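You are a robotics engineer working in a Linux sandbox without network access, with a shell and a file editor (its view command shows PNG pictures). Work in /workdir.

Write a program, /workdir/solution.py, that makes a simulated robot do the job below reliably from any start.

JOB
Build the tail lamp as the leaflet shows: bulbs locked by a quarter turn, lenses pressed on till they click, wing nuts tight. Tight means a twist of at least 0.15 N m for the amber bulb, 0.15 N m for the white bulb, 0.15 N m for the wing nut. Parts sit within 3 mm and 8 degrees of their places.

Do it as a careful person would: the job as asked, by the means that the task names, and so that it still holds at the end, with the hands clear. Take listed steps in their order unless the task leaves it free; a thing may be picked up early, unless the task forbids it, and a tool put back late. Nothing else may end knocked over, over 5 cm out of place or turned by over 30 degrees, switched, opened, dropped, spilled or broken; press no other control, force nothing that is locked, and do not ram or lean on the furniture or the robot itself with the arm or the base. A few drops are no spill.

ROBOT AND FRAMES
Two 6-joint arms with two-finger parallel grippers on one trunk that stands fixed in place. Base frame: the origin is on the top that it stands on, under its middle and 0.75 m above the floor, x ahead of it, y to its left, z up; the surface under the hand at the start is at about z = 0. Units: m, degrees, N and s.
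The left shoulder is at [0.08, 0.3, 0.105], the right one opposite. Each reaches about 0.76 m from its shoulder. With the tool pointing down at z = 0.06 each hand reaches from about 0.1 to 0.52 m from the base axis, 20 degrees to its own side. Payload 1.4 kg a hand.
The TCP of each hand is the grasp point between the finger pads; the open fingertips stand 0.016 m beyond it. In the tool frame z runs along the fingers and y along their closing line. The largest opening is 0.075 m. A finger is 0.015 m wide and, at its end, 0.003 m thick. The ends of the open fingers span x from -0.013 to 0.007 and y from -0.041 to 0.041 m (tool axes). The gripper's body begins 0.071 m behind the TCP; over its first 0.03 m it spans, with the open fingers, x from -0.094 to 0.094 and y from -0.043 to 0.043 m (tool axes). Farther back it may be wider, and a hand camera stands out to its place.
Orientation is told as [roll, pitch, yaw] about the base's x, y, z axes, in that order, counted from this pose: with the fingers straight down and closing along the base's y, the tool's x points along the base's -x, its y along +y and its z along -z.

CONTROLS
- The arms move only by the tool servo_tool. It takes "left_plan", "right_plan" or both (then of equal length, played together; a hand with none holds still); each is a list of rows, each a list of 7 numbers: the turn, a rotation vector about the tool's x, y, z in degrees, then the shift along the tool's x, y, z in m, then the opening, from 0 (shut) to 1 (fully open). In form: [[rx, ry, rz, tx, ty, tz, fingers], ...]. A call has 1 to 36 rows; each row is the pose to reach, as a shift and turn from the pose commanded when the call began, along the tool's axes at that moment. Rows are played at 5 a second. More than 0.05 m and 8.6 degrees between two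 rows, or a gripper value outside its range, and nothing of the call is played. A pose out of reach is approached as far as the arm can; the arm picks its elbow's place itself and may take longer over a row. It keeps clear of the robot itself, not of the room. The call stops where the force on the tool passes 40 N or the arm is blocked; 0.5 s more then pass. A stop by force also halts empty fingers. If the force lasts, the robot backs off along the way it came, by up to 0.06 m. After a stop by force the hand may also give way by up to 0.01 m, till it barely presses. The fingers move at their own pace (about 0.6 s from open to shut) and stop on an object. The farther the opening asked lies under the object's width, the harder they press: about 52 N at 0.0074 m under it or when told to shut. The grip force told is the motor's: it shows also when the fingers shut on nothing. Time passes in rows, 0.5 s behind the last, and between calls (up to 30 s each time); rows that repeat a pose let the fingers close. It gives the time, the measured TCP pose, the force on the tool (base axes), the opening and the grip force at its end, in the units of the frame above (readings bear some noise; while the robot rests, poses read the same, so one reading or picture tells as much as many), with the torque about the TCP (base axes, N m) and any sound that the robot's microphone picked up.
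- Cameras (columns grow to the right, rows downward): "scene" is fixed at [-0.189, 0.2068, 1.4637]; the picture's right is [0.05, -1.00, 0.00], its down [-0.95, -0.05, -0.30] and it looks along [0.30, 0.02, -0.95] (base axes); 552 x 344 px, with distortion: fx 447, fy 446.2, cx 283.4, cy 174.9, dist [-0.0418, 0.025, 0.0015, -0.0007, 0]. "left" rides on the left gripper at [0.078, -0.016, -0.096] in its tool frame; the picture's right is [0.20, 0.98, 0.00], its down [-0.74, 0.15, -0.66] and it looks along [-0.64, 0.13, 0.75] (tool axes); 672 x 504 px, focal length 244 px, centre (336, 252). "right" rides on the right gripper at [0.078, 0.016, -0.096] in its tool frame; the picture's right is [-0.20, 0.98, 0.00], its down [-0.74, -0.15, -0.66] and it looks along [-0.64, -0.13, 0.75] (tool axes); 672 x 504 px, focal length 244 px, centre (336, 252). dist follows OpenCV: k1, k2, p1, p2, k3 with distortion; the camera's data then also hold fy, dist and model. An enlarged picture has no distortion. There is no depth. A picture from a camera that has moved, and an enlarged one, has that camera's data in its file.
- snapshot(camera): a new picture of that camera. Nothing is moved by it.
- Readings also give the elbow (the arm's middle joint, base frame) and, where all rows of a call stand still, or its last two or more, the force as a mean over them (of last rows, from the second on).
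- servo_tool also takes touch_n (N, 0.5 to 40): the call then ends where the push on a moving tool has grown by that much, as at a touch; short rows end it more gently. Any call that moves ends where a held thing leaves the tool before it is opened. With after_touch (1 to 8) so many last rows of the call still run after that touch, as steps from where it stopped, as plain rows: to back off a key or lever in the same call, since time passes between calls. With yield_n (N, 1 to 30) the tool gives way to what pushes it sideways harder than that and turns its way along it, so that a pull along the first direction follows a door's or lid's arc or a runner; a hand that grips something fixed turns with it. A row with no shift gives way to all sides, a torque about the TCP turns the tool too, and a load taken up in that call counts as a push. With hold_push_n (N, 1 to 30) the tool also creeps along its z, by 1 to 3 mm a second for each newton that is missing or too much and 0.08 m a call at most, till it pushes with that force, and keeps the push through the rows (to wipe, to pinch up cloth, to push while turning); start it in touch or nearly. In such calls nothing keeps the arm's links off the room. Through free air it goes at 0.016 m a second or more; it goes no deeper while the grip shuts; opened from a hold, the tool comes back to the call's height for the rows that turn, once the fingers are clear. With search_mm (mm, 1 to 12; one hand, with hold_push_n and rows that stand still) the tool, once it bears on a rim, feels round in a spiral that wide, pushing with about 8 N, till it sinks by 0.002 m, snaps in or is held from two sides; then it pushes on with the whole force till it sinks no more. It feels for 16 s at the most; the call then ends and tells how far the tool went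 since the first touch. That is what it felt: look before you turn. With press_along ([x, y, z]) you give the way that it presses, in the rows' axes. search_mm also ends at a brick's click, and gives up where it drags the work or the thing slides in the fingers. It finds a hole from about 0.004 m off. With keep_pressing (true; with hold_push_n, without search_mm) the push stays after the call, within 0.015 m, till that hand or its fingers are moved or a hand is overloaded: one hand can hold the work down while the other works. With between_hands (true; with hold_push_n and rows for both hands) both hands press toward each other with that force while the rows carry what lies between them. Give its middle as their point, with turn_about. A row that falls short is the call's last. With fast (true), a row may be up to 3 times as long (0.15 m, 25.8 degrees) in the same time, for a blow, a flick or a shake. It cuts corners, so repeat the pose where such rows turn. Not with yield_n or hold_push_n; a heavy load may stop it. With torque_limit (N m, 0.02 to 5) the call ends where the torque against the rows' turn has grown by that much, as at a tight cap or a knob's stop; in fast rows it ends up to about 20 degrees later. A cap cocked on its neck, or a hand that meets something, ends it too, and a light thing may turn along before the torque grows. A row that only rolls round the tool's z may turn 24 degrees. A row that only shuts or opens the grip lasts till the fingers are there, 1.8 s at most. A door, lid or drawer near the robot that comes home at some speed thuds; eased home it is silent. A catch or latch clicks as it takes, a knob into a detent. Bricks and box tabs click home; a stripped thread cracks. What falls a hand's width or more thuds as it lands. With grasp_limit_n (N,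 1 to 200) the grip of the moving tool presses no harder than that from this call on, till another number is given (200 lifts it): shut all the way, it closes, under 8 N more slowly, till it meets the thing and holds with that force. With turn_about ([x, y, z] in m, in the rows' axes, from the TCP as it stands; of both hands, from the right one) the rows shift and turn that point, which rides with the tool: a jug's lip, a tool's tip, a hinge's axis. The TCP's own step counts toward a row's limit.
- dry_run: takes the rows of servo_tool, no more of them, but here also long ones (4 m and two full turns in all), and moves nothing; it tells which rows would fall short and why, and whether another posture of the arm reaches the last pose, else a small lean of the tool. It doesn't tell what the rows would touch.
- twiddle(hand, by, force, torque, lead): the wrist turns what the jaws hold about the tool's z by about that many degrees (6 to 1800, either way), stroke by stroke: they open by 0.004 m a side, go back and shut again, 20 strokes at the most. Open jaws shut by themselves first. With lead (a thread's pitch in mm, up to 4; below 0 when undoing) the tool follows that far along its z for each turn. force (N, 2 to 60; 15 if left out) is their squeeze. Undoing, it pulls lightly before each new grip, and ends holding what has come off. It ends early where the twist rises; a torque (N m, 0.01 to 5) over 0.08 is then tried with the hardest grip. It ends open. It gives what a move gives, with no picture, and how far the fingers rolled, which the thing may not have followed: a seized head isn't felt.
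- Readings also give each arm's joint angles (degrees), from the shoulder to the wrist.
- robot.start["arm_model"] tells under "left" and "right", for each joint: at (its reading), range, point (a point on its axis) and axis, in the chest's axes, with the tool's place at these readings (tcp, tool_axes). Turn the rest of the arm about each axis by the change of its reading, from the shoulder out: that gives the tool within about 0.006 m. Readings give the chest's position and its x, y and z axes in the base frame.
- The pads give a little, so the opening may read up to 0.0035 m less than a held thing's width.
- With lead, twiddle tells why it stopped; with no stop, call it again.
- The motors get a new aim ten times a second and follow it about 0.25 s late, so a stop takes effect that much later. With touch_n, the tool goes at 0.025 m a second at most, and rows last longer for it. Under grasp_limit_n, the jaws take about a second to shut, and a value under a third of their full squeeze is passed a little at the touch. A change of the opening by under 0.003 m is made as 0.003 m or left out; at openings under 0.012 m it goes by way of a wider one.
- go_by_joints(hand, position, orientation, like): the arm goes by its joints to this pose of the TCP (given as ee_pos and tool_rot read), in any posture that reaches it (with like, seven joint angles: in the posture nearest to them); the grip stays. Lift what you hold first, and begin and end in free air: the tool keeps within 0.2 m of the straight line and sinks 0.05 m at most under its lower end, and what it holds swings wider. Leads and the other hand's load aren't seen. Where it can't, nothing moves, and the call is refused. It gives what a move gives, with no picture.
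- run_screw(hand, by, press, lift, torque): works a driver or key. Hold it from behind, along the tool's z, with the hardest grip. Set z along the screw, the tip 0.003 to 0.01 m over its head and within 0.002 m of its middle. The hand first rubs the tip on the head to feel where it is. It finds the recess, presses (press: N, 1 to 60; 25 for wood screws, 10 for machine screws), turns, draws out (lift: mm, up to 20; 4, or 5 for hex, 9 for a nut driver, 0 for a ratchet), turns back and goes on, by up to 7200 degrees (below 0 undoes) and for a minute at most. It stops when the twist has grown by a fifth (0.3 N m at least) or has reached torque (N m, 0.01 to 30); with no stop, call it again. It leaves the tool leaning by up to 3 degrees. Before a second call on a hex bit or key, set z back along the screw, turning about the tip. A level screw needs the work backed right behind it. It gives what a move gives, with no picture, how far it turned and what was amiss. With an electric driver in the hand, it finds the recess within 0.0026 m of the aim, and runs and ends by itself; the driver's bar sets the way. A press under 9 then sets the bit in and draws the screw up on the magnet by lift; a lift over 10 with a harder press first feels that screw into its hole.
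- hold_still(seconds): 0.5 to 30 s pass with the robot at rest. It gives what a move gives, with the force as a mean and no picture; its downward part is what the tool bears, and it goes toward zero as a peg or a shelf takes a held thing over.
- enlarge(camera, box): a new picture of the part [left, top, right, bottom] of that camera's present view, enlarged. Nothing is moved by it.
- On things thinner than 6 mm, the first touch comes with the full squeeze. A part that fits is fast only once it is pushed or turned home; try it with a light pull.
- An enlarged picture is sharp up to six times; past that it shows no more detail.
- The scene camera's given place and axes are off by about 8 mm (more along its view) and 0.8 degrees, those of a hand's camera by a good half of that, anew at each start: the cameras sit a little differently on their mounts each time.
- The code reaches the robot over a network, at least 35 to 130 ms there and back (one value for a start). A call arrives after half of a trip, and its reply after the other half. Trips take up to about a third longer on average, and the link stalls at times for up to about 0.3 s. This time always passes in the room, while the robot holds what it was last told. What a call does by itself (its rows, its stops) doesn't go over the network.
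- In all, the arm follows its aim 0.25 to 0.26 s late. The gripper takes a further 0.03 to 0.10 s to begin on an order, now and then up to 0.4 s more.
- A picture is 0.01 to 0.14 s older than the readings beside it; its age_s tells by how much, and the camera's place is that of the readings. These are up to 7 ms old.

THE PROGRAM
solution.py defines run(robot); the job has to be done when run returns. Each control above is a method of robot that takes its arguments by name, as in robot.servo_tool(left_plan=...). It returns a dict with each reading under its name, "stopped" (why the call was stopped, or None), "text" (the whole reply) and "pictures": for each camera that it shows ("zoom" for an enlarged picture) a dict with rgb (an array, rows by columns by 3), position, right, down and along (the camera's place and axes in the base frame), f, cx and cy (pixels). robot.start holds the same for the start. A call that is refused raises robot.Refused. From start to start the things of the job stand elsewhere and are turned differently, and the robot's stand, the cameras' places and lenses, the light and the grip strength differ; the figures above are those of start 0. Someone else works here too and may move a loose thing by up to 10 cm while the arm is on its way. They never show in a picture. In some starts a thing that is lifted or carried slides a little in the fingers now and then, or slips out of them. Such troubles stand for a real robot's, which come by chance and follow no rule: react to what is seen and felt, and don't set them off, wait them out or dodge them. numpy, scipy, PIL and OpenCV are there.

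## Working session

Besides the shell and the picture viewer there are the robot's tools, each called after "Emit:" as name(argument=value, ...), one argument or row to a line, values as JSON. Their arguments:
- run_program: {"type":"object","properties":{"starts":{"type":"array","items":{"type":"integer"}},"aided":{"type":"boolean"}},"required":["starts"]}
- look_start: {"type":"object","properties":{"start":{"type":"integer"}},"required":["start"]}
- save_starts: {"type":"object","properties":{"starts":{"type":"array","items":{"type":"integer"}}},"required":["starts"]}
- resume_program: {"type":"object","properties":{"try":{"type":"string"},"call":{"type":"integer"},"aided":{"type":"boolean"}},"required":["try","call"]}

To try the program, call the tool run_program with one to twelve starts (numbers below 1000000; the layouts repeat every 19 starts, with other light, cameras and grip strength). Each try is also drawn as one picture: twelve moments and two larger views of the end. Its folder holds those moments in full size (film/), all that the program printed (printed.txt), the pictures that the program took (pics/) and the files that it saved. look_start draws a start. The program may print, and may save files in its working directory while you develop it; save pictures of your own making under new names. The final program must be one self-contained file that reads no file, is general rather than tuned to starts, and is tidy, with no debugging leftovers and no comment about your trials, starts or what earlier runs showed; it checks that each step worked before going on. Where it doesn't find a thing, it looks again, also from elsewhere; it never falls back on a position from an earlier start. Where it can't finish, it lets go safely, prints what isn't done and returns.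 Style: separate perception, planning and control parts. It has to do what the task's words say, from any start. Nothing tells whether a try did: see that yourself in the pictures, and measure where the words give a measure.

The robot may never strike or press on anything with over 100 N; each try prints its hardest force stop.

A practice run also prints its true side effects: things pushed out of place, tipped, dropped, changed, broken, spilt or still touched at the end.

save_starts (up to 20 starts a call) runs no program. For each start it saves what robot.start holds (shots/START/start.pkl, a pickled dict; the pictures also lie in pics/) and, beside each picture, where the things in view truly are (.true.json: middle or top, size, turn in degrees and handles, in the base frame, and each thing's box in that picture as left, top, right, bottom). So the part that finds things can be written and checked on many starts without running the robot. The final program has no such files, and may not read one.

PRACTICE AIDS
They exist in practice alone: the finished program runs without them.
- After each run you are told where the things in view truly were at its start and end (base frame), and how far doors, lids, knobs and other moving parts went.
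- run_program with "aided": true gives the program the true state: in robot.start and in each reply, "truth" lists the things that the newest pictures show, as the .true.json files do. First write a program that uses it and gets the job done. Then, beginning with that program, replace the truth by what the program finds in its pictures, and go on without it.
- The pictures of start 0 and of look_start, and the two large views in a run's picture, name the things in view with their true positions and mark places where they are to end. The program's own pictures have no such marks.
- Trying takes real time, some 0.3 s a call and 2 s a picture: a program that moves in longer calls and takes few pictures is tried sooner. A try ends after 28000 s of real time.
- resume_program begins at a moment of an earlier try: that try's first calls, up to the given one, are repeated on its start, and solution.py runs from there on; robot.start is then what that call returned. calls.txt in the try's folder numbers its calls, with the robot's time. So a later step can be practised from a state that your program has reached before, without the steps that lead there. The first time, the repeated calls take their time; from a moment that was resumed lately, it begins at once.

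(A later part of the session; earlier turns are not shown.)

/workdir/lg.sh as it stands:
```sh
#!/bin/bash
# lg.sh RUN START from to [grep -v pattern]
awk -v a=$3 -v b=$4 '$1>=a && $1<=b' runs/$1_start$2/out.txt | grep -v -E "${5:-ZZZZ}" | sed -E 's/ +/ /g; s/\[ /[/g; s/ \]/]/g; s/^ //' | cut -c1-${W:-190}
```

Emit:
run_program(
  starts=[56,57,60,61,62,64,65,67,68,69],
)

```text
start 56: the program ran to its end; ended at 536 s after 149 calls; force stops 0; side effects: none; picture: runs/040_start56/film.png
truly, at the start (base frame, m): lens seal middle [0.29, 0.071, 0.014], turned -45.0 degrees; reflector middle [0.103, -0.027, 0.007], turned -141.0 degrees; reflector middle [0.375, -0.294, 0.007], turned 154.0 degrees; reflector middle [0.137, -0.146, 0.007], turned 48.0 degrees; wire guard middle [0.464, -0.113, 0.032], turned -48.0 degrees; amber bulb middle [0.055, 0.031, 0.011], turned -135.0 degrees; white bulb middle [0.053, 0.14, 0.011], turned -163.0 degrees; white bulb middle [0.187, 0.184, 0.011], turned 61.0 degrees; amber lens middle [0.39, -0.393, 0.026], turned 59.0 degrees; red lens middle [0.584, -0.282, 0.026], turned -162.0 degrees; white lens middle [0.46, -0.262, 0.026], turned -153.0 degrees; wing nut middle [0.164, -0.27, 0.007], turned -108.0 degrees; wing nut middle [0.289, -0.253, 0.007], turned -90.0 degrees; tail lamp leaflet middle [0.47, 0.094, 0.133], turned -45.0 degrees
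truly, at the end (base frame, m): lens seal middle [0.283, -0.098, 0.036], turned -45.0 degrees; reflector middle [0.103, -0.027, 0.007], turned -141.0 degrees; reflector middle [0.375, -0.294, 0.007], turned 154.0 degrees; reflector middle [0.137, -0.146, 0.007], turned 48.0 degrees; wire guard middle [0.464, -0.113, 0.032], turned -48.0 degrees; amber bulb middle [0.055, 0.031, 0.011], turned -135.0 degrees; white bulb middle [0.053, 0.14, 0.011], turned -163.0 degrees; white bulb middle [0.187, 0.184, 0.011], turned 61.0 degrees; amber lens middle [0.39, -0.393, 0.026], turned 59.0 degrees; red lens middle [0.584, -0.282, 0.026], turned -162.0 degrees; white lens middle [0.46, -0.262, 0.026], turned -153.0 degrees; wing nut middle [0.164, -0.27, 0.007], turned -108.0 degrees; wing nut middle [0.289, -0.253, 0.007], turned -90.0 degrees; tail lamp leaflet middle [0.47, 0.094, 0.133], turned -45.0 degrees; cross pin middle [0.619, -0.505, 0.015], turned -45.0 degrees
STOPPED no free way was found 13
The left arm is not clear yet: no free way was found.
The left arm is not clear yet: no free way was found.
The left arm is not clear yet: no free way was found.

start 57: the program ran to its end; ended at 1686 s after 1092 calls; force stops 0; side effects: none; picture: runs/040_start57/film.png
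truly, at the start (base frame, m): lens seal middle [0.455, 0.395, 0.014], turned -90.0 degrees; reflector middle [0.351, 0.49, 0.007], turned -100.0 degrees; reflector middle [0.21, 0.266, 0.007], turned 179.0 degrees; reflector middle [0.16, 0.436, 0.007], turned 134.0 degrees; wire guard middle [0.451, 0.079, 0.032], turned -80.0 degrees; amber bulb middle [0.094, 0.636, 0.011], turned 148.0 degrees; white bulb middle [0.311, 0.694, 0.011], turned 123.0 degrees; white bulb middle [0.43, 0.61, 0.011], turned 125.0 degrees; amber lens middle [0.164, 0.014, 0.026], turned 111.0 degrees; red lens middle [0.268, -0.103, 0.026], turned -57.0 degrees; white lens middle [0.278, 0.065, 0.026], turned -52.0 degrees; wing nut middle [0.231, 0.211, 0.007], turned -154.0 degrees; wing nut middle [0.149, 0.177, 0.007], turned -26.0 degrees; slider block middle [0.42, -0.245, 0.009], turned -90.0 degrees; boot band middle [0.4, -0.345, 0.005], turned -90.0 degrees; slider block middle [0.36, -0.245, 0.009], turned -90.0 degrees
truly, at the end (base frame, m): lens seal middle [0.329, 0.28, 0.034], turned -90.0 degrees; wire guard middle [0.329, 0.28, 0.064], turned -90.0 degrees; amber lens middle [0.33, 0.342, 0.061], turned -180.0 degrees; red lens middle [0.33, 0.28, 0.061], turned -90.0 degrees; white lens middle [0.33, 0.218, 0.061], turned -90.0 degrees; wing nut middle [0.33, 0.154, 0.044], turned -106.0 degrees; rubber boot middle [0.28, -0.35, 0.025], turned -90.0 degrees; striped drive cup middle [0.37, -0.695, 0.04], turned -90.0 degrees; boot band middle [0.4, -0.345, 0.005], turned -90.0 degrees; cross pin middle [0.281, -0.245, 0.015], turned -90.0 degrees; stub bearing middle [0.275, -0.79, 0.006], turned -90.0 degrees; slider block middle [0.36, -0.245, 0.009],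 turned -90.0 degrees; slider block middle [0.42, -0.245, 0.009], turned -90.0 degrees; drive shaft leaflet middle [0.619, -0.52, 0.133], turned -90.0 degrees
BUILT

start 60: the program ran to its end; ended at 1841 s after 1132 calls; force stops 0; side effects: none; picture: runs/040_start60/film.png
truly, at the start (base frame, m): lens seal middle [0.455, 0.195, 0.014], turned -90.0 degrees; reflector middle [0.219, 0.283, 0.007], turned -137.0 degrees; reflector middle [0.386, 0.279, 0.007], turned 99.0 degrees; reflector middle [0.129, 0.121, 0.007], turned 43.0 degrees; wire guard middle [0.451, -0.15, 0.032], turned -106.0 degrees; amber bulb middle [0.252, 0.2, 0.011], turned -54.0 degrees; white bulb middle [0.387, 0.466, 0.011], turned 152.0 degrees; white bulb middle [0.549, 0.4, 0.011], turned 8.0 degrees; amber lens middle [0.144, -0.147, 0.026], turned 53.0 degrees; red lens middle [0.304, -0.352, 0.026], turned -9.0 degrees; white lens middle [0.255, -0.115, 0.026], turned -152.0 degrees; wing nut middle [0.209, 0.096, 0.007], turned 154.0 degrees; wing nut middle [0.126, -0.029, 0.007], turned 169.0 degrees; slider block middle [0.42, -0.445, 0.009], turned -90.0 degrees; slider block middle [0.36, -0.445, 0.009], turned -90.0 degrees; cross pin middle [0.281, -0.445, 0.015], turned -90.0 degrees
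truly, at the end (base frame, m): wire guard middle [0.33, 0.079, 0.064], turned 90.0 degrees; amber lens middle [0.33, 0.142, 0.061], turned 90.0 degrees; red lens middle [0.33, 0.08, 0.061], turned 90.0 degrees; white lens middle [0.33, 0.018, 0.061], turned 180.0 degrees; wing nut middle [0.33, -0.046, 0.044], turned 42.0 degrees; rubber boot middle [0.28, -0.55, 0.025], turned -90.0 degrees; cross pin middle [0.281, -0.445, 0.015], turned -90.0 degrees; slider block middle [0.36, -0.445, 0.009], turned -90.0 degrees; boot band middle [0.4, -0.545, 0.005], turned -90.0 degrees; slider block middle [0.42, -0.445, 0.009], turned -90.0 degrees
BUILT

start 61: the program ran to its end; ended at 2134 s after 1384 calls; force stops 0; side effects: none; picture: runs/040_start61/film.png
truly, at the start (base frame, m): lens seal middle [0.455, 0.195, 0.014], turned -90.0 degrees; reflector middle [0.376, 0.28, 0.007], turned 146.0 degrees; reflector middle [0.111, 0.023, 0.007], turned 127.0 degrees; reflector middle [0.169, 0.102, 0.007], turned 70.0 degrees; wire guard middle [0.445, -0.063, 0.032], turned -96.0 degrees; amber bulb middle [0.193, 0.227, 0.011], turned 152.0 degrees; white bulb middle [0.33, 0.375, 0.027], turned -90.0 degrees; white bulb middle [0.441, 0.396, 0.011], turned 93.0 degrees; amber lens middle [0.231, -0.156, 0.026], turned 92.0 degrees; red lens middle [0.44, -0.288, 0.026], turned -5.0 degrees; white lens middle [0.342, -0.177, 0.026], turned -115.0 degrees; wing nut middle [0.226, -0.054, 0.007], turned -28.0 degrees; wing nut middle [0.153, -0.153, 0.007], turned -46.0 degrees; slider block middle [0.42, -0.445, 0.009], turned -90.0 degrees; slider block middle [0.36, -0.445, 0.009], turned -90.0 degrees; cross pin middle [0.281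, -0.445, 0.015], turned -90.0 degrees
truly, at the end (base frame, m): wire guard middle [0.33, 0.079, 0.064], turned -90.0 degrees; amber lens middle [0.33, 0.142, 0.061], turned 180.0 degrees; red lens middle [0.33, 0.08, 0.061], turned 90.0 degrees; white lens middle [0.33, 0.018, 0.061], turned -90.0 degrees; wing nut middle [0.33, -0.046, 0.044], turned -113.0 degrees; wing nut middle [0.33, 0.206, 0.044], turned -122.0 degrees; rubber boot middle [0.28, -0.55, 0.025], turned -90.0 degrees; cross pin middle [0.281, -0.445, 0.015], turned -90.0 degrees; slider block middle [0.36, -0.445, 0.009], turned -90.0 degrees; boot band middle [0.4, -0.545, 0.005], turned -90.0 degrees; slider block middle [0.42, -0.445, 0.009], turned -90.0 degrees; striped drive cup middle [0.37, -0.895, 0.04], turned -90.0 degrees
BUILT

start 62: the program ran to its end; ended at 1188 s after 833 calls; force stops 0; side effects: none; picture: runs/040_start62/film.png
truly, at the start (base frame, m): lens seal middle [0.454, 0.209, 0.014], turned -91.0 degrees; reflector middle [0.165, 0.123, 0.007], turned 87.0 degrees; reflector middle [0.321, 0.507, 0.007], turned 5.0 degrees; reflector middle [0.242, 0.158, 0.007], turned 99.0 degrees; wire guard middle [0.499, -0.256, 0.032], turned -96.0 degrees; white bulb middle [0.331, 0.327, 0.011], turned -69.0 degrees; white bulb middle [0.412, 0.445, 0.011], turned -20.0 degrees; amber lens middle [0.106, -0.08, 0.026], turned 150.0 degrees; red lens middle [0.267, -0.345, 0.026], turned -17.0 degrees; white lens middle [0.335, -0.126, 0.026], turned -98.0 degrees; wing nut middle [0.238, 0.017, 0.007], turned 139.0 degrees; wing nut middle [0.184, 0.039, 0.007], turned -133.0 degrees; slider block middle [0.42, -0.445, 0.009], turned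 -90.0 degrees; slider block middle [0.36, -0.445, 0.009], turned -90.0 degrees; cross pin middle [0.281, -0.445, 0.015], turned -90.0 degrees; tail lamp leaflet middle [0.606, 0.178, 0.133], turned -92.0 degrees
truly, at the end (base frame, m): wire guard middle [0.33, 0.079, 0.064], turned 90.0 degrees; amber lens middle [0.33, 0.142, 0.061], turned -90.0 degrees; red lens middle [0.33, 0.08, 0.061], turned 90.0 degrees; white lens middle [0.33, 0.018, 0.061], turned 0.0 degrees; wing nut middle [0.33, 0.206, 0.05], turned -90.0 degrees; wing nut middle [0.274, 0.247, 0.007], turned -53.0 degrees; rubber boot middle [0.28, -0.55, 0.025], turned -90.0 degrees; cross pin middle [0.281, -0.445, 0.015], turned -90.0 degrees; slider block middle [0.36, -0.445, 0.009], turned -90.0 degrees; boot band middle [0.4, -0.545, 0.005], turned -90.0 degrees; slider block middle [0.42, -0.445, 0.009], turned -90.0 degrees
STOPPED no hand can turn the wing nut 2

start 64: the program ran to its end; ended at 1884 s after 1155 calls; force stops 0; side effects: none; picture: runs/040_start64/film.png
truly, at the start (base frame, m): lens seal middle [0.455, 0.195, 0.014], turned -90.0 degrees; reflector middle [0.116, 0.034, 0.007], turned 160.0 degrees; reflector middle [0.447, 0.422, 0.007], turned 177.0 degrees; reflector middle [0.231, 0.116, 0.007], turned -135.0 degrees; wire guard middle [0.445, -0.126, 0.032], turned -96.0 degrees; amber bulb middle [0.182, 0.231, 0.011], turned 108.0 degrees; white bulb middle [0.329, 0.272, 0.011], turned -81.0 degrees; amber lens middle [0.075, -0.112, 0.026], turned 111.0 degrees; red lens middle [0.339, -0.215, 0.026], turned -20.0 degrees; white lens middle [0.193, -0.099, 0.026], turned -58.0 degrees; wing nut middle [0.198, 0.045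, 0.007], turned 175.0 degrees; wing nut middle [0.178, -0.028, 0.007], turned 22.0 degrees; slider block middle [0.42, -0.445, 0.009], turned -90.0 degrees; slider block middle [0.36, -0.445, 0.009], turned -90.0 degrees; cross pin middle [0.281, -0.445, 0.015], turned -90.0 degrees; tail lamp leaflet middle [0.603, 0.105, 0.133], turned -88.0 degrees
truly, at the end (base frame, m): lens seal middle [0.329, 0.081, 0.034], turned -90.0 degrees; wire guard middle [0.33, 0.079, 0.064], turned 90.0 degrees; amber lens middle [0.33, 0.142, 0.061], turned 90.0 degrees; red lens middle [0.33, 0.08, 0.061], turned 90.0 degrees; white lens middle [0.33, 0.018, 0.061], turned -90.0 degrees; wing nut middle [0.33, -0.046, 0.044], turned 49.0 degrees; rubber boot middle [0.28, -0.55, 0.025], turned -90.0 degrees; cross pin middle [0.281, -0.445, 0.015], turned -90.0 degrees; slider block middle [0.36, -0.445, 0.009], turned -90.0 degrees; boot band middle [0.4, -0.545, 0.005], turned -90.0 degrees; slider block middle [0.42, -0.445, 0.009], turned -90.0 degrees; striped drive cup middle [0.37, -0.895, 0.04], turned -90.0 degrees
BUILT

start 65: the program ran to its end; ended at 784 s after 457 calls; force stops 0; side effects: none; picture: runs/040_start65/film.png
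truly, at the start (base frame, m): lens seal middle [0.455, 0.095, 0.014], turned -90.0 degrees; reflector middle [0.436, 0.363, 0.007], turned 153.0 degrees; reflector middle [0.214, 0.102, 0.007], turned -19.0 degrees; reflector middle [0.216, -0.015, 0.007], turned 85.0 degrees; wire guard middle [0.43, -0.166, 0.032], turned -86.0 degrees; amber bulb middle [0.125, 0.237, 0.011], turned 166.0 degrees; white bulb middle [0.288, 0.33, 0.011], turned 77.0 degrees; white bulb middle [0.37, 0.239, 0.011], turned 92.0 degrees; amber lens middle [0.213, -0.44, 0.026], turned 136.0 degrees; red lens middle [0.407, -0.361, 0.026], turned -158.0 degrees; white lens middle [0.319, -0.26, 0.026], turned -32.0 degrees; wing nut middle [0.157, -0.087, 0.007], turned -161.0 degrees; wing nut middle [0.238, -0.072, 0.007], turned 19.0 degrees; slider block middle [0.42, -0.545, 0.009], turned -90.0 degrees; slider block middle [0.36, -0.545, 0.009], turned -90.0 degrees; cross pin middle [0.281, -0.545, 0.015], turned -90.0 degrees
truly, at the end (base frame, m): lens seal middle [0.329, -0.02, 0.034], turned -90.0 degrees; reflector middle [0.33, -0.082, 0.039], turned 92.0 degrees; reflector middle [0.33, 0.042, 0.039], turned -4.0 degrees; reflector middle [0.33, -0.02, 0.039], turned 70.0 degrees; wire guard middle [0.43, -0.166, 0.032], turned -86.0 degrees; amber bulb middle [0.112, 0.206, 0.011], turned 156.0 degrees; white bulb middle [0.288, 0.33, 0.011], turned 77.0 degrees; white bulb middle [0.37, 0.239, 0.011], turned 92.0 degrees; amber lens middle [0.213, -0.44, 0.026], turned 136.0 degrees; red lens middle [0.407, -0.361, 0.026], turned -158.0 degrees; white lens middle [0.319, -0.26, 0.026], turned -32.0 degrees; wing nut middle [0.157, -0.087, 0.007], turned -161.0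 degrees; wing nut middle [0.238, -0.072, 0.007], turned 19.0 degrees; cross pin middle [0.281, -0.545, 0.015], turned -90.0 degrees; rubber boot middle [0.28, -0.65, 0.025], turned -90.0 degrees; slider block middle [0.36, -0.545, 0.009], turned -90.0 degrees
STOPPED no way was found to bring a amber bulb to its place 9

start 67: the program ran to its end; ended at 2357 s after 1448 calls; force stops 0; side effects: none; picture: runs/040_start67/film.png
truly, at the start (base frame, m): lens seal middle [0.455, -0.005, 0.014], turned -90.0 degrees; reflector middle [0.11, -0.025, 0.007], turned 73.0 degrees; reflector middle [0.462, 0.148, 0.007], turned 5.0 degrees; reflector middle [0.205, 0.067, 0.007], turned -129.0 degrees; wire guard middle [0.457, -0.313, 0.032], turned 99.0 degrees; amber bulb middle [0.348, 0.321, 0.011], turned 102.0 degrees; white bulb middle [0.334, 0.073, 0.011], turned -90.0 degrees; white bulb middle [0.413, 0.21, 0.011], turned -93.0 degrees; amber lens middle [0.13, -0.421, 0.026], turned -135.0 degrees; red lens middle [0.324, -0.44, 0.026], turned -126.0 degrees; white lens middle [0.357, -0.344, 0.026], turned -74.0 degrees; wing nut middle [0.231, -0.058, 0.007], turned 161.0 degrees; wing nut middle [0.144, -0.194, 0.007], turned 100.0 degrees; tail lamp leaflet middle [0.613, -0.058, 0.133], turned -89.0 degrees; slider block middle [0.42, -0.645, 0.009], turned -90.0 degrees; slider block middle [0.36, -0.645, 0.009], turned -90.0 degrees
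truly, at the end (base frame, m): lens seal middle [0.329, -0.12, 0.034], turned -90.0 degrees; wire guard middle [0.33, -0.119, 0.064], turned 90.0 degrees; amber lens middle [0.33, -0.058, 0.061], turned 180.0 degrees; red lens middle [0.33, -0.12, 0.061], turned 1.0 degrees; white lens middle [0.33, -0.182, 0.061], turned 0.0 degrees; wing nut middle [0.33, 0.006, 0.044], turned -134.0 degrees; wing nut middle [0.33, -0.246, 0.044], turned -96.0 degrees; cross pin middle [0.281, -0.645, 0.015], turned -90.0 degrees; slider block middle [0.36, -0.645, 0.009], turned -90.0 degrees; pressure plate middle [0.265, 0.745, 0.01], turned -90.0 degrees; rubber boot middle [0.28, -0.75, 0.025], turned -90.0 degrees; slider block middle [0.42, -0.645, 0.009], turned -90.0 degrees; boot band middle [0.4, -0.745, 0.005], turned -90.0 degrees
BUILT

start 68: the program ran to its end; ended at 1983 s after 1267 calls; force stops 0; side effects: none; picture: runs/040_start68/film.png
truly, at the start (base frame, m): lens seal middle [0.455, 0.195, 0.014], turned -90.0 degrees; reflector middle [0.326, 0.26, 0.007], turned 97.0 degrees; reflector middle [0.229, 0.433, 0.007], turned 13.0 degrees; reflector middle [0.187, 0.14, 0.007], turned 63.0 degrees; wire guard middle [0.531, -0.208, 0.032], turned 168.0 degrees; amber bulb middle [0.138, 0.261, 0.011], turned 140.0 degrees; white bulb middle [0.307, 0.337, 0.011], turned -162.0 degrees; white bulb middle [0.36, 0.32, 0.011], turned -103.0 degrees; amber lens middle [0.22, -0.274, 0.026], turned -137.0 degrees; red lens middle [0.454, -0.337, 0.026], turned 20.0 degrees; white lens middle [0.245, -0.175, 0.026], turned -14.0 degrees; wing nut middle [0.201, 0.002, 0.007], turned -16.0 degrees; wing nut middle [0.218,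 -0.055, 0.007], turned -157.0 degrees; slider block middle [0.42, -0.445, 0.009], turned -90.0 degrees; slider block middle [0.36, -0.445, 0.009], turned -90.0 degrees; cross pin middle [0.281, -0.445, 0.015], turned -90.0 degrees
truly, at the end (base frame, m): lens seal middle [0.329, 0.081, 0.034], turned -90.0 degrees; wire guard middle [0.33, 0.08, 0.064], turned -90.0 degrees; amber lens middle [0.33, 0.142, 0.061], turned 90.0 degrees; red lens middle [0.33, 0.08, 0.061], turned 90.0 degrees; white lens middle [0.33, 0.018, 0.061], turned 0.0 degrees; wing nut middle [0.33, -0.046, 0.044], turned -97.0 degrees; wing nut middle [0.33, 0.206, 0.044], turned -134.0 degrees; rubber boot middle [0.28, -0.55, 0.025], turned -90.0 degrees; cross pin middle [0.281, -0.445, 0.015], turned -90.0 degrees; slider block middle [0.36, -0.445, 0.009], turned -90.0 degrees; boot band middle [0.4, -0.545, 0.005], turned -90.0 degrees; slider block middle [0.42, -0.445, 0.009], turned -90.0 degrees
BUILT

start 69: the program ran to its end; ended at 2018 s after 1216 calls; force stops 0; side effects: none; picture: runs/040_start69/film.png
truly, at the start (base frame, m): lens seal middle [0.455, 0.195, 0.014], turned -90.0 degrees; reflector middle [0.221, 0.251, 0.007], turned 155.0 degrees; reflector middle [0.387, 0.481, 0.007], turned 69.0 degrees; reflector middle [0.145, 0.06, 0.007], turned -150.0 degrees; wire guard middle [0.471, -0.115, 0.032], turned -89.0 degrees; amber bulb middle [0.274, 0.375, 0.027], turned -90.0 degrees; white bulb middle [0.329, 0.242, 0.011], turned -41.0 degrees; white bulb middle [0.341, 0.328, 0.011], turned 106.0 degrees; amber lens middle [0.057, -0.126, 0.026], turned -135.0 degrees; red lens middle [0.272, -0.268, 0.026], turned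 -14.0 degrees; white lens middle [0.327, -0.17, 0.026], turned -91.0 degrees; wing nut middle [0.236, 0.136, 0.007], turned 109.0 degrees; wing nut middle [0.217, -0.044, 0.007], turned 168.0 degrees; slider block middle [0.42, -0.445, 0.009], turned -90.0 degrees; slider block middle [0.36, -0.445, 0.009], turned -90.0 degrees; cross pin middle [0.281, -0.445, 0.015], turned -90.0 degrees
truly, at the end (base frame, m): lens seal middle [0.33, 0.08, 0.034], turned -90.0 degrees; wire guard middle [0.33, 0.079, 0.064], turned 90.0 degrees; amber lens middle [0.33, 0.142, 0.061], turned -90.0 degrees; red lens middle [0.33, 0.08, 0.061], turned 0.0 degrees; white lens middle [0.33, 0.018, 0.061], turned 0.0 degrees; wing nut middle [0.33, -0.046, 0.044], turned -97.0 degrees; wing nut middle [0.33, 0.206, 0.044], turned -133.0 degrees; rubber boot middle [0.28, -0.55, 0.025], turned -90.0 degrees; cross pin middle [0.281, -0.445, 0.015], turned -90.0 degrees; slider block middle [0.36, -0.445, 0.009], turned -90.0 degrees; boot band middle [0.4, -0.545, 0.005], turned -90.0 degrees; slider block middle [0.42, -0.445, 0.009], turned -90.0 degrees; striped drive cup middle [0.37, -0.895, 0.04], turned -90.0 degrees
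BUILT
```

```bash
cd /workdir && python3 sm.py 040
```

```text
56(L18) [0@73] 73:come_down:no free way was found 111:press_seal:no free way was found 115:press_seal:no free way was found 119:press_seal:no free way was found 123:press_seal:no free way was found 127:press_seal:no free way was found 131:press_seal:no free way was found 135:press_seal:no free way was found 139:press_seal:no free way was found 143:press_seal:no free way was found STOPPED no free way was found END 149 536.3s rss350 real892
57(L0) [1@129] 131search reflector[ 2 [12@816] 866peck 879peck END 1092 1686.4s rss379 real1622
60(L3) [8@485] 555press_lens False) END 1132 1841.2s rss365 real1681
61(L4) [8@464] 469search white lens[  [11@654] 707peck 723peck 748:close_on:the fingers closed to 0 mm on the wing nut 755unseen 763search wing nut[ 9  773:examine:the wing nut was not seen clearly 860peck 885peck 897peck 909peck [12@1094] 1094search_everywhere w END 1384 2134.4s rss367 real1993
62(L5) [1@130] 136:come_down:the reflector is not where it was [2@172] 174search reflector[-1 [11@639] 690peck 717:close_on:the fingers closed to 0 mm on the wing nut 724unseen 795:stroke:no hand can turn the wing nut 800:stroke:no hand can turn the wing nut 804:stroke:no hand can turn the wing nut 808:stroke:no hand can turn the wing nut 812:stroke:no hand can turn the wing nut 816:stroke:no hand can turn the wing nut 820:stroke:no hand can turn the wing nut 824:stroke:no hand can turn the wing nut 828:stroke:no hand can turn the wing nut STOPPED no hand can turn the wing nut END 833 1188.4s rss361 real1202
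64(L7) [12@884] 1123:fasten:the wing nut does not sit home in its place END 1155 1883.6s rss361 real1759
65(L8) [4@274] 274shove 275<<servo_tool left hand out of reach, approached as far as the arm can: row 15 (row 15: the arm would meet the 275:come_down:the arm could not follow 277shove 290search amber bulb[- 296search_everywhere a 360search amber bulb[- 372:examine:the amber bulb was not seen clearly 373search_everywhere a 438search amber bulb[- 450:examine:the amber bulb was not seen clearly 451:fill:no way was found to bring a amber bulb to its place STOPPED no way was found to bring a amber bulb to its place END 457 784.4s rss357 real817
67(L10) [11@671] 719<<servo_tool stopped in row 5 (left hand): the held thing left the tool; the commanded pose is now the measur 719:sink:stopped in row 5 (left hand): the held thing left the tool;  728search wing nut[-13 781peck 802peck 826peck 845peck 871peck 890peck 892:perform:the wing nut would not go in [12@1103] 1139<<servo_tool the left forearm leant on something, up to 7 N 1140<<servo_tool the left forearm leant on something, up to 7 N 1141<<servo_tool the left forearm leant on something, up to 7 N 1141:close_on:the fingers closed to 12 mm on the wing nut 1142<<servo_tool the left forearm leant on something, up to 7 N 1146search wing nut[-19 1372:fasten:the wing nut does not sit home in its place 1393:fasten:the wing nut does not sit home in its place 1416:fasten:the wing nut does not sit home in its place END 1448 2356.6s rss342 real2159
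68(L11) [5@315] 371peck [8@568] 585:perform:the way is out of reach [10@691] 706<<servo_tool stopped in row 6 (right hand): the held thing left the tool; the commanded pose is now the measu 706:put_down:stopped in row 6 (right hand): the held thing left the tool; 712search guard[ 168 - END 1267 1982.8s rss362 real1854
69(L12) [8@484] 488search red lens[ -5 [12@901] 1161:fasten:the wing nut does not sit home in its place 1185:fasten:the wing nut does not sit home in its place END 1216 2017.9s rss362 real1872
```

View /workdir/runs/040_start56/film.png

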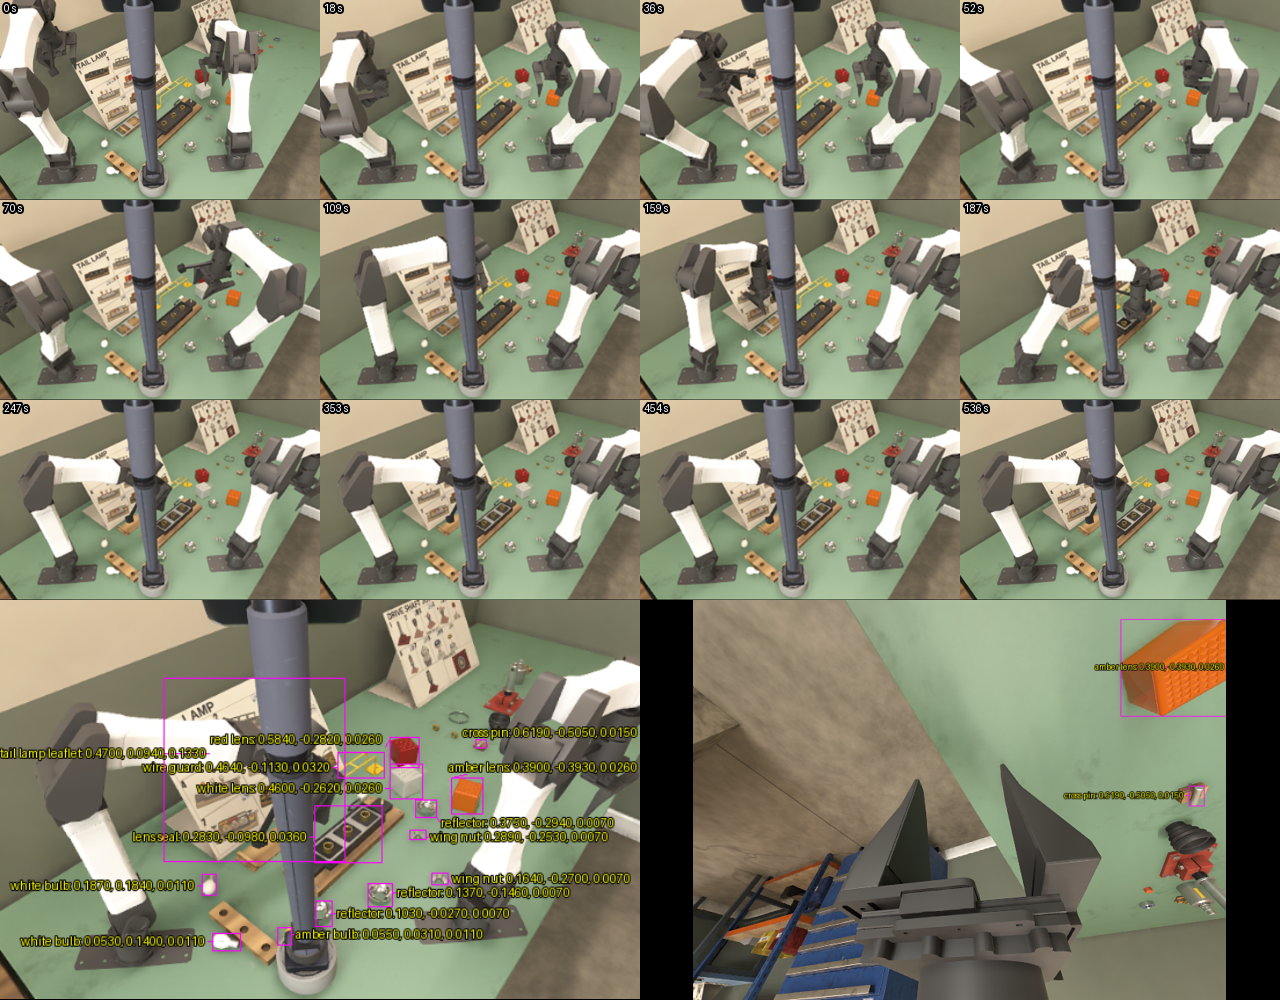

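```bash
cd /workdir && ./lg.sh 040 69 1125 1216 'settle|ST close|close_on'; echo; ./lg.sh 040 62 668 730 'ST push|push'
```

```text
1130 1889.2 stroke wing nut[0 -126 44] wing nut y-0.126 3.142 -> (right False)
1133 1896.9 fit housing 334 0.79 [0.16 -0.04 -0.06 -1.04 -0.25 -0.4]
1134 1896.9 fit wing_nut 102 0.83 [0. 0. -8.34 -0.06 0.58 0.43]
1134 1896.9 measure_heading right wing nut[0 -126 44] -> -0.1455
1142 1913.5 stroke wing nut[0 -126 44] wing nut y-0.126 3.142 -> (right False)
1145 1921.0 fit housing 328 0.86 [0.18 -0.13 -0.01 -1.11 -0.2 -0.36]
1146 1921.0 fit wing_nut 102 0.66 [0. 0. 15.43 0.04 0.57 0.43]
1146 1921.0 measure_heading right wing nut[0 -126 44] -> 0.2692
1146 1921.0 stroke wing nut[0 -126 44] wing nut y-0.126 3.142 -> (right False)
1148 1924.1 fit housing 316 0.84 [0.14 -0.2 -0.14 -0.61 -0.9 -0.06]
1149 1924.1 fit wing_nut 103 0.78 [0. 0. 0.52 -0.18 0.49 0.31]
1149 1924.1 measure_heading right wing nut[0 -126 44] -> 0.009139
1153 1932.1 << servo_tool stopped in row 7 (right hand): the torque grew by the amount asked; the commanded pose is now the measured one
1156 1937.4 resists right wing nut[0 -126 44] -> True
1156 1937.4 ST resists r tcp [-2.5 -132.1 56.1] w 12.0 slack [0.5 -1.4 0.9 -1.4 -1.2 4.4] F [7.8 2.8 1.2] T [-0.06 0.19 0.44]
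1159 1941.7 stroke wing nut[0 -126 44] wing nut y-0.126 3.142 -> (right True)
1160 1941.7 fit housing 188 0.79 [-0.07 -0.15 0.28 -0.34 0.52 0.5]
1161 1941.7 fit wing_nut 106 0.53 [-8.46 4.9 -6.62 1.16 0.43 1.21]
1161 1941.7 fit wing_nut 111 0.44 [-4.94 -2.64 -2.02 0.49 0.87 0.35]
1161 1941.7 fit wing_nut 117 0.28 [-8.04 1.62 1.76 3.69 -1.01 0.89]
1161 1941.7 fit wing_nut 120 0.29 [6.43 0.44 -1.83 2.12 0.68 2.79]
1161 1941.7 fit wing_nut 118 0.3 [-9. -5.96 6.35 -0.53 1.72 0.4]
1161 1941.7 fit wing_nut 116 0.25 [-4.37 -0.88 2.47 -0.34 0.9 0.67]
1161 1941.7 fit wing_nut 109 0.31 [-6.21 6.3 4.24 0.37 1.04 0.98]
1161 1941.7 fit wing_nut 93 0.33 [-10. 11.91 5.2 -2.28 1.89 0.4]
1161 1941.7 fit wing_nut 105 0.37 [2.87 -1.6 1.78 -0.32 2.01 2.58]
1161 1941.7 fit wing_nut 92 0.47 [-11.67 0.65 3.62 0.07 0.99 0.96]
1161 1941.7 fit wing_nut 101 0.5 [-1.3 -4.57 6.76 -0.06 0.77 0.26]
1161 1941.7 fit wing_nut 105 0.55 [-7.72 3.24 0.34 0.48 0.84 1.03]
1161 1941.7 inspect right wing nut[0 -126 44] 0.0015 -> [-3.1 8.9 96.5 -0. -126.3 36.1]
1161 1941.7 !! fasten the wing nut does not sit home in its place
1161 1941.7 >> recover wing nut y-0.126
1165 1947.6 back_off right -> None
1165 1947.6 ST back_off r tcp [-1.2 -132.1 104.9] w 19.9 slack [-0. -1.4 -1.1 0.9 -0. -0.] F [0.6 -0.7 -3.5] T [0.07 -0.06 0.01]
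1165 1947.6 >> reconsider wing nut[0 -126 44] wing nut y-0.126
1167 1949.7 fit housing 283 0.84 [-0.16 -0.15 0.07 -1.02 -0.35 0.25]
1168 1949.7 fit wing_nut 107 0.42 [-14.54 7.17 -13.58 3.03 -0.12 1.68]
1168 1949.7 fit wing_nut 118 0.47 [-13.82 8.6 -6.5 0.48 1.83 1.63]
1168 1949.7 fit wing_nut 116 0.47 [-13.62 10.24 -29.03 2.84 2.32 0.6]
1168 1949.7 fit wing_nut 120 0.38 [-8.38 15.3 2.01 1.02 1.81 1.55]
1168 1949.7 fit wing_nut 117 0.42 [-8.37 16.25 -3.42 -0. 1.63 2.06]
1168 1949.7 fit wing_nut 107 0.36 [-0.78 24.01 -2.08 0.9 0.51 3.26]
1168 1949.7 fit wing_nut 99 0.42 [-32.74 -4.61 14.54 0.52 3. 3.64]
1168 1949.7 fit wing_nut 103 0.49 [-2.3 -16.43 8.72 -1.85 5.18 5.9]
1168 1949.7 fit wing_nut 101 0.37 [0.86 2.68 22.64 -0.35 1.71 4.01]
1168 1949.7 fit wing_nut 95 0.53 [-10.55 -3.93 -4.07 0.04 1.51 0.42]
1168 1949.7 fit wing_nut 95 0.42 [-14.1 -14.76 3.75 2.08 1.59 3.28]
1168 1949.7 fit wing_nut 107 0.42 [-10.77 9.13 2.17 2.53 -0.22 2.48]
1168 1949.7 inspect right wing nut[0 -126 44] 0.003 -> [-11.5 2.6 62. 0.6 -126.1 35.6]
1168 1949.7 >> fasten wing nut[0 -126 44] wing nut y-0.126
1170 1954.4 fit housing 317 0.84 [0.19 -0.07 -0.16 -0.65 -0.4 -0.37]
1171 1954.4 fit wing_nut 100 0.89 [0. 0. -14.95 -0.19 0.48 0.28]
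1171 1954.4 measure_heading right wing nut[0 -126 44] -> -0.2609
1171 1954.4 stroke wing nut[0 -126 44] wing nut y-0.126 3.142 -> (right False)
1173 1957.5 fit housing 322 0.8 [0.14 -0.02 0. -0.67 -0.49 -0.47]
1174 1957.5 fit wing_nut 101 0.81 [0. 0. -0.49 0.14 0.43 0.46]
1174 1957.5 measure_heading right wing nut[0 -126 44] -> -0.008619
1178 1965.6 << servo_tool stopped in row 7 (right hand): the torque grew by the amount asked; the commanded pose is now the measured one
1180 1968.9 resists right wing nut[0 -126 44] -> True
1180 1968.9 ST resists r tcp [-2.1 -130.2 55.1] w 12.2 slack [0.5 -1.3 1.1 -1.7 -1.5 5.7] F [5.7 1.3 1.4] T [0.15 -0.26 0.49]
1183 1973.2 stroke wing nut[0 -126 44] wing nut y-0.126 3.142 -> (right True)
1184 1973.2 fit housing 272 0.84 [-0.1 -0.24 0.29 -0.21 0.58 0.59]
1185 1973.2 fit wing_nut 106 0.48 [-6.34 5.85 -0.81 0.89 0.34 1.09]
1185 1973.2 fit wing_nut 101 0.46 [-6.42 5.87 0.52 0.22 0.89 1.12]
1185 1973.2 fit wing_nut 104 0.45 [-2.77 9.58 -1.78 0.73 0.61 1.06]
1185 1973.2 fit wing_nut 108 0.32 [-9.1 1.32 0.48 0.64 1.21 0.65]
1185 1973.2 fit wing_nut 111 0.35 [-5.88 5.99 -0.47 0.38 1.04 0.97]
1185 1973.2 fit wing_nut 104 0.31 [-6.71 5.51 -0.63 0.13 0.82 1.18]
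1185 1973.2 fit wing_nut 117 0.27 [-3.99 0.36 1.91 -1.42 2.1 0.9]
1185 1973.2 fit wing_nut 105 0.32 [-5.35 8.05 -4.47 0.39 0.74 1.11]
1185 1973.2 fit wing_nut 99 0.38 [-3.97 7.07 -1.2 2.48 -2.43 -0.93]
1185 1973.2 fit wing_nut 104 0.47 [-3.88 4.5 -5.42 1.94 -0.33 0.92]
1185 1973.2 fit wing_nut 104 0.44 [2.97 1.57 2.79 -1.24 3.12 3.52]
1185 1973.2 fit wing_nut 97 0.48 [-6.16 2.55 -1.6 0.09 1.73 0.63]
1185 1973.2 inspect right wing nut[0 -126 44] 0.0015 -> [-9.6 -0.3 -89.1 -0. -126.6 36.2]
1185 1973.2 !! fasten the wing nut does not sit home in its place
1185 1973.2 >> recover wing nut y-0.126
1190 1980.8 back_off right -> None
1190 1980.8 ST back_off r tcp [-7.2 -136.8 112.2] w 20.2 slack [-0.1 -1.5 1.1 1.1 0.1 -0.1] F [5.1 4.6 1.1] T [0.09 -0.09 0.]
1190 1980.8 >> reconsider wing nut[0 -126 44] wing nut y-0.126
1192 1982.9 fit housing 288 0.83 [-0.1 -0.2 -0.13 -0.41 -0.67 0.43]
1193 1982.9 fit wing_nut 112 0.47 [-9.85 17.46 11.98 1.53 -0.45 2.37]
1193 1982.9 fit wing_nut 105 0.5 [-11.35 11.93 -11.45 1.85 1.4 1.28]
1193 1982.9 fit wing_nut 108 0.48 [-12.41 8.59 -21.19 0.15 3.38 1.06]
1193 1982.9 fit wing_nut 108 0.48 [-13.68 6.71 -35.96 0.28 3.54 0.94]
1193 1982.9 fit wing_nut 114 0.44 [0.2 18.37 20.73 0.96 2.87 2.29]
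1193 1982.9 fit wing_nut 114 0.39 [-2.47 17.85 7.39 0.59 2.28 2.54]
1193 1982.9 fit wing_nut 111 0.43 [-28.01 25.16 6.14 -0.09 2.16 1.59]
1193 1982.9 fit wing_nut 88 0.43 [-18.58 7.74 31.59 0.57 2.19 3.77]
1193 1982.9 fit wing_nut 86 0.49 [-18.39 1.21 28.8 -1.31 2.24 1.09]
1193 1982.9 fit wing_nut 94 0.43 [-7.95 -3.73 3.06 -2.66 3.49 2.12]
1193 1982.9 fit wing_nut 93 0.47 [-10.32 -6.47 5.14 -0.57 1.84 0.46]
1193 1982.9 fit wing_nut 102 0.48 [6.34 9.55 -3.87 -1.42 2.07 2.29]
1193 1982.9 inspect right wing nut[0 -126 44] 0.003 -> [-17.8 3. -84.4 -0.1 -126.1 36.6]
1193 1982.9 >> fasten wing nut[0 -126 44] wing nut y-0.126
1195 1987.2 fit housing 336 0.83 [0.11 -0.11 -0. -0.77 -0.38 -0.42]
1196 1987.2 fit wing_nut 100 0.79 [0. 0. -5.84 0.19 0.26 0.02]
1196 1987.2 measure_heading right wing nut[0 -126 44] -> -0.1019
1200 1995.2 << servo_tool stopped in row 7 (right hand): the torque grew by the amount asked; the commanded pose is now the measured one
1202 1998.5 resists right wing nut[0 -126 44] -> True
1202 1998.5 ST resists r tcp [-2.2 -130.5 55.3] w 12.4 slack [0.6 -1.2 1.1 -1.4 -1.2 5.2] F [4.2 -0.2 1.5] T [0.15 -0.25 0.55]
1205 2002.6 stroke wing nut[0 -126 44] wing nut y-0.126 3.142 -> (right True)
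1206 2002.6 fit housing 280 0.87 [-0.06 -0.17 0.23 -0.08 0.46 0.46]
1207 2002.6 fit wing_nut 109 0.58 [0.47 -0.16 -1.58 0.54 0.45 0.19]
1207 2002.6 fit wing_nut 106 0.41 [-5.47 7.57 -5.76 1.44 0.27 0.91]
1207 2002.6 fit wing_nut 105 0.45 [-3.39 8.51 0.02 0.82 0.42 1.06]
1207 2002.6 fit wing_nut 105 0.32 [-6.99 -1.31 2.76 0.22 1.13 0.44]
1207 2002.6 fit wing_nut 109 0.42 [-1.92 1.25 -1.45 0.28 0.49 0.61]
1207 2002.6 fit wing_nut 99 0.35 [-4.4 7.14 0.46 1.48 0.37 0.77]
1207 2002.6 fit wing_nut 110 0.27 [-3.55 4.95 0.96 -1.13 1.59 -0.11]
1207 2002.6 fit wing_nut 100 0.33 [-9.81 11.11 0.38 0.56 0.45 0.3]
1207 2002.6 fit wing_nut 100 0.32 [-7.89 2.35 5.55 -0.04 1.29 0.9]
1207 2002.6 fit wing_nut 102 0.38 [-7.18 2.04 -3.04 0.39 0.93 0.75]
1207 2002.6 fit wing_nut 102 0.54 [-4.2 0.27 0.31 0.33 0.57 0.48]
1207 2002.6 fit wing_nut 106 0.48 [0.4 -4.75 5.57 0.2 0.29 0.11]
1207 2002.6 inspect right wing nut[0 -126 44] 0.0015 -> [0.5 0.3 -97.6 0.6 -125.5 35.2]
1211 2008.6 back_off right -> None
1211 2008.6 ST back_off r tcp [-1.8 -132.2 100.2] w 20.2 slack [0.1 -1.2 -1.4 1.3 -0. 0.1] F [0. 0.1 -4.3] T [0.07 -0.09 -0.03]
1215 2016.6 back_off left -> None
1215 2016.6 ST back_off l tcp [-155.3 426.6 162.6] w 20.2 slack [-0. -0. 0. -0. 0. -0.] F [0.3 -0.1 -0.5] T [-0.03 -0.01 -0.03]
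1216 2017.9 END rss 362 real 1872 cpu 131 {'snapshot': [70.0, 53.0, 0.0], 'go_by_joints': [28.0, 18.0, 37.0], 'servo_tool': [881.0, 1416.0, 1981.0], 'enlarge': [237.0, 164.0, 0.0]}

669 984.5 fit housing 205 0.89 [0.01 -0.22 -0.11 -0.77 0.08 -0.24]
670 984.5 fit wing_nut 95 0.73 [-0.46 0.15 -0.01 -0.6 0.26 0.04]
670 984.5 fit wing_nut 96 0.71 [-1.35 0.71 0.21 -0.94 -0.67 1.1]
673 987.9 fit housing 193 0.98 [-0.02 -0.17 0. -0.25 -0.12 -0.04]
674 987.9 fit wing_nut 85 0.78 [-0.46 0.16 0.38 -0.55 0.25 -0.]
674 987.9 fit wing_nut 85 0.76 [-1.41 0.75 0.5 -0.77 -0.32 0.65]
678 993.0 settle [-89.5 155. -0. 0.5 124.9 67.] . -> True
679 993.0 fit housing 169 0.97 [0.01 -0.13 -0.13 -0.78 -0.35 0.02]
680 993.0 fit wing_nut 82 0.76 [-0.45 0.19 0.53 -0.5 0.25 -0.02]
680 993.0 fit wing_nut 83 0.76 [-1.61 0.85 0.29 -0.8 -0.34 0.72]
683 996.8 settle [-89.5 155. -0.1 0.5 124.9 67.1] . -> True
684 996.8 fit housing 204 0.98 [-0.09 0.03 0.02 0.04 -0.37 0.48]
685 996.8 fit wing_nut 78 0.81 [-0.36 0.17 0.55 -0.5 0.15 -0.]
685 996.8 fit wing_nut 78 0.78 [-1.18 0.67 0.75 -0.63 -0.19 0.43]
686 998.4 settle [-89.5 155. -0.2 0.5 125. 67.] . -> True
686 998.4 line_up left wing nut y0.126 [0. 0. 60. 0. 126. 45.] -> None
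686 998.4 ST line_up l tcp [0.9 124.8 67.2] w 11.8 slack [-0.3 0.2 0.2 0.2 -0. -0.3] F [1.2 -1.1 1.1] T [0.01 -0.01 0.02] load [-0.4 -0.2 59.9 1. 125.7 48.2]
687 1000.4 sink left 0.007 . -> 0.004249
687 1000.4 ST sink l tcp [-0.2 124.6 62.9] w 11.8 slack [-0.2 1.6 0.2 0.2 -0. -0.2] F [-2.5 1.8 4.9] T [0.05 -0.06 -0.01] load [0.2 0.5 59.9 -0.4 125.5 43.9]
690 1003.9 goes_in left wing nut y0.126 -> False
690 1003.9 ST goes_in l tcp [-0. 125.6 61.1] w 11.8 slack [-0.2 2.6 1.6 -0.5 1.5 -0.] F [-0.8 0.2 9.8] T [0.1 0.02 -0.01] load [0.4 1. 60.1 -0.4 126.5 42.]
694 1008.1 fit housing 174 0.95 [0.08 -0.21 0.02 -0.05 0.75 -0.34]
695 1008.1 fit wing_nut 79 0.68 [-0.06 0.02 3.54 -0.34 0.03 0.1]
695 1008.1 fit wing_nut 81 0.72 [1.85 -0.99 2.17 -0.89 -0.87 1.64]
700 1014.4 settle [-89.7 155.3 -0.5 0.4 125.1 66.9] . -> True
701 1014.4 fit housing 205 0.95 [-0.12 0.08 0.02 -0.01 -0.71 0.75]
702 1014.4 fit wing_nut 78 0.73 [0.1 -0.14 2.83 -0.47 -0.05 0.15]
702 1014.4 fit wing_nut 81 0.81 [0.7 -0.44 1.59 -1.08 -1.2 1.96]
703 1015.9 settle [-89.8 155.5 -0.6 0.5 125.2 66.9] . -> True
704 1015.9 fit housing 175 0.93 [0.02 -0.1 -0.02 -0.17 0.21 -0.25]
705 1015.9 fit wing_nut 79 0.71 [0.24 -0.24 2.34 -0.55 -0.09 0.17]
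705 1015.9 fit wing_nut 79 0.78 [1.55 -0.88 1.51 -1.08 -1.2 1.98]
705 1015.9 settle [-89.8 155.6 -0.7 0.6 125.3 66.9] . -> True
705 1015.9 line_up left wing nut y0.126 [0. 0. 60. 0. 126. 45.] -> None
705 1015.9 ST line_up l tcp [0.3 125.1 67.] w 11.8 slack [-0.3 -0.2 0.2 -0.1 0. -0.] F [3.3 0.1 1.4] T [0.06 0.02 0.01] load [-0. -1.3 60.1 0.5 125.8 48.2]
706 1018.5 sink left 0.007 . -> 0.006201
706 1018.5 ST sink l tcp [-0.9 125.2 60.8] w 11.8 slack [-0.2 1.2 0.2 -0.2 -0. -0.1] F [-1.4 0.5 2.3] T [-0.02 0.03 -0.02] load [1. -0.2 60. -1.2 126.1 42.]
707 1019.7 goes_in left wing nut y0.126 -> True
707 1019.7 ST goes_in l tcp [-0.8 125.1 60.7] w 11.8 slack [0. 1.6 0.5 -0.1 0.3 0.] F [-1.6 1.4 3.7] T [-0.04 0.09 0.] load [1. -0.2 60. -1. 126. 41.9]
710 1023.7 >> fasten wing nut[0 126 50] wing nut y0.126
712 1025.3 fit housing 166 0.89 [-0.02 0.16 -0.02 0.22 -0.06 0.33]
713 1025.3 fit wing_nut 73 0.16 [0. 0. 4.43 1.22 -0.41 0.55]
713 1025.3 measure_heading left wing nut[0 126 50] -> 0
715 1028.6 settle [-86.2 147.3 0.4 -2. 124.3 62.] -> True
717 1031.7 !! close_on the fingers closed to 0 mm on the wing nut
717 1031.7 !! stroke the fingers closed to 0 mm on the wing nut
717 1031.7 !! fasten the fingers closed to 0 mm on the wing nut
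717 1031.7 >> recover wing nut y0.126
721 1036.7 back_off left -> None
721 1036.7 ST back_off l tcp [-12.3 126.5 103.4] w 20.0 slack [0.8 -1. -1. 0.8 -0.1 1.3] F [-0.2 -2. -3.1] T [-0.02 -0.08 0.07]
721 1036.7 >> reconsider wing nut[0 126 50] wing nut y0.126
723 1040.3 fit housing 263 0.96 [-0.11 0.12 0.09 0.14 0.31 0.35]
724 1040.3 fit wing_nut 122 0.21 [-4.79 11.54 -1.05 -1.12 -1.4 -0.63]
724 1040.3 fit wing_nut 128 0.22 [-5.11 -7.25 11.72 -2.06 -3.55 -1.53]
724 1040.3 fit wing_nut 132 0.2 [-7.09 -14.57 1.14 -2.86 7.43 -1.08]
724 1040.3 fit wing_nut 121 0.22 [10.32 -5.45 -6.7 -1.87 -1.7 -1.67]
724 1040.3 fit wing_nut 124 0.23 [11.08 -4.53 -20.88 -3.06 -1.72 -0.42]
724 1040.3 fit wing_nut 122 0.22 [-2.11 8.91 -11.38 -1.68 3.12 -0.27]
724 1040.3 fit wing_nut 93 0.19 [1.58 22.68 1.69 -0.18 -1.18 -0.32]
724 1040.3 fit wing_nut 118 0.22 [-7.41 -5.35 -2.37 -2.37 -2.69 -0.85]
724 1040.3 fit wing_nut 118 0.21 [2.66 -4.19 -9.56 -1.41 -0.55 -0.77]
724 1040.3 fit wing_nut 118 0.31 [-6.29 -7.43 10.32 -2.23 6.01 -1.43]
724 1040.3 fit wing_nut 117 0.28 [1.42 5.48 -0.72 -0.99 6.16 -1.43]
724 1040.3 fit wing_nut 128 0.27 [-2.48 -15.6 3.96 -2.24 5.97 -1.9]
724 1040.3 inspect left wing nut[0 126 50] 0.003 -> None
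726 1045.2 fit housing 243 0.94 [0.01 0.09 0.07 -0.1 -0.35 0.71]
727 1045.2 fit wing_nut 120 0.38 [-1.56 -10.81 -15.35 -1.71 -1.99 4.58]
727 1045.2 fit wing_nut 114 0.43 [-20.27 6.16 25.03 0.54 -2.02 3.98]
727 1045.2 fit wing_nut 89 0.45 [25. 0.71 16.15 4.2 1.3 0.75]
727 1045.2 fit wing_nut 90 0.48 [29.31 3.5 9.05 2.23 0.14 0.69]
727 1045.2 fit wing_nut 86 0.44 [26.81 6.6 -5.47 1.99 0.42 1.28]
727 1045.2 fit wing_nut 108 0.38 [-5.25 -6.31 -3.35 -0.89 -2.73 4.1]
727 1045.2 fit wing_nut 124 0.39 [-5.18 -6.8 13.34 -1.27 -1.83 4.69]
727 1045.2 fit wing_nut 124 0.38 [-3.08 -11.24 4.29 -1.35 -1.15 5.08]
727 1045.2 fit wing_nut 124 0.41 [-3.94 -8.32 -14.94 -0.74 -2.67 4.19]
727 1045.2 fit wing_nut 126 0.41 [-5.36 2.94 7.02 -1.74 -2.56 4.24]
727 1045.2 fit wing_nut 125 0.39 [-3.41 -8.82 -9.65 -2.21 -3.15 4.03]
727 1045.2 fit wing_nut 123 0.39 [-3.76 -7.01 -7.06 -1.57 -2.88 4.08]
727 1045.2 inspect left wing nut[0 126 50] 0.003 -> [24.4 -25. 111.4 1.4 130.4 42.8]
727 1045.2 next_move -> HOP wing nut[-93 -63 7] left g15 final=False cost 16.0 to [30. -110. -110. -132. -90. 6.] q [-62. 21. 105. 54. -1. 69.]
727 1045.2 >> examine HOP wing nut[-93 -63 7] left g15 final=False cost 16.0 to [30. -110. -110. -132. -90. 6.] q [-62. 21. 105. 54. -1. 69.]
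729 1051.5 fit housing 79 0.76 [-0.06 0.01 0.04 0.06 -0.3 0.3]
729 1051.5 fit wing_nut 32 0.84 [0. 0. 0.03 0.82 -0.16 0.]
729 1051.5 review . . -> ()
730 1051.5 fit wing_nut 148 0.77 [-0.71 -0.7 0.84 -0.43 -1.46 -1.15]
730 1051.5 next_move -> HOP wing nut[-93 -64 7] left g15 final=False cost 16.0 to [30. -110. -110. -132. -90. 6.] q [-63. 22. 104. 54. -1. 68.]
730 1051.5 >> perform HOP wing nut[-93 -64 7] left g15 final=False cost 16.0 to [30. -110. -110. -132. -90. 6.] q [-63. 22. 104. 54. -1. 68.] wing nut y0.126
```

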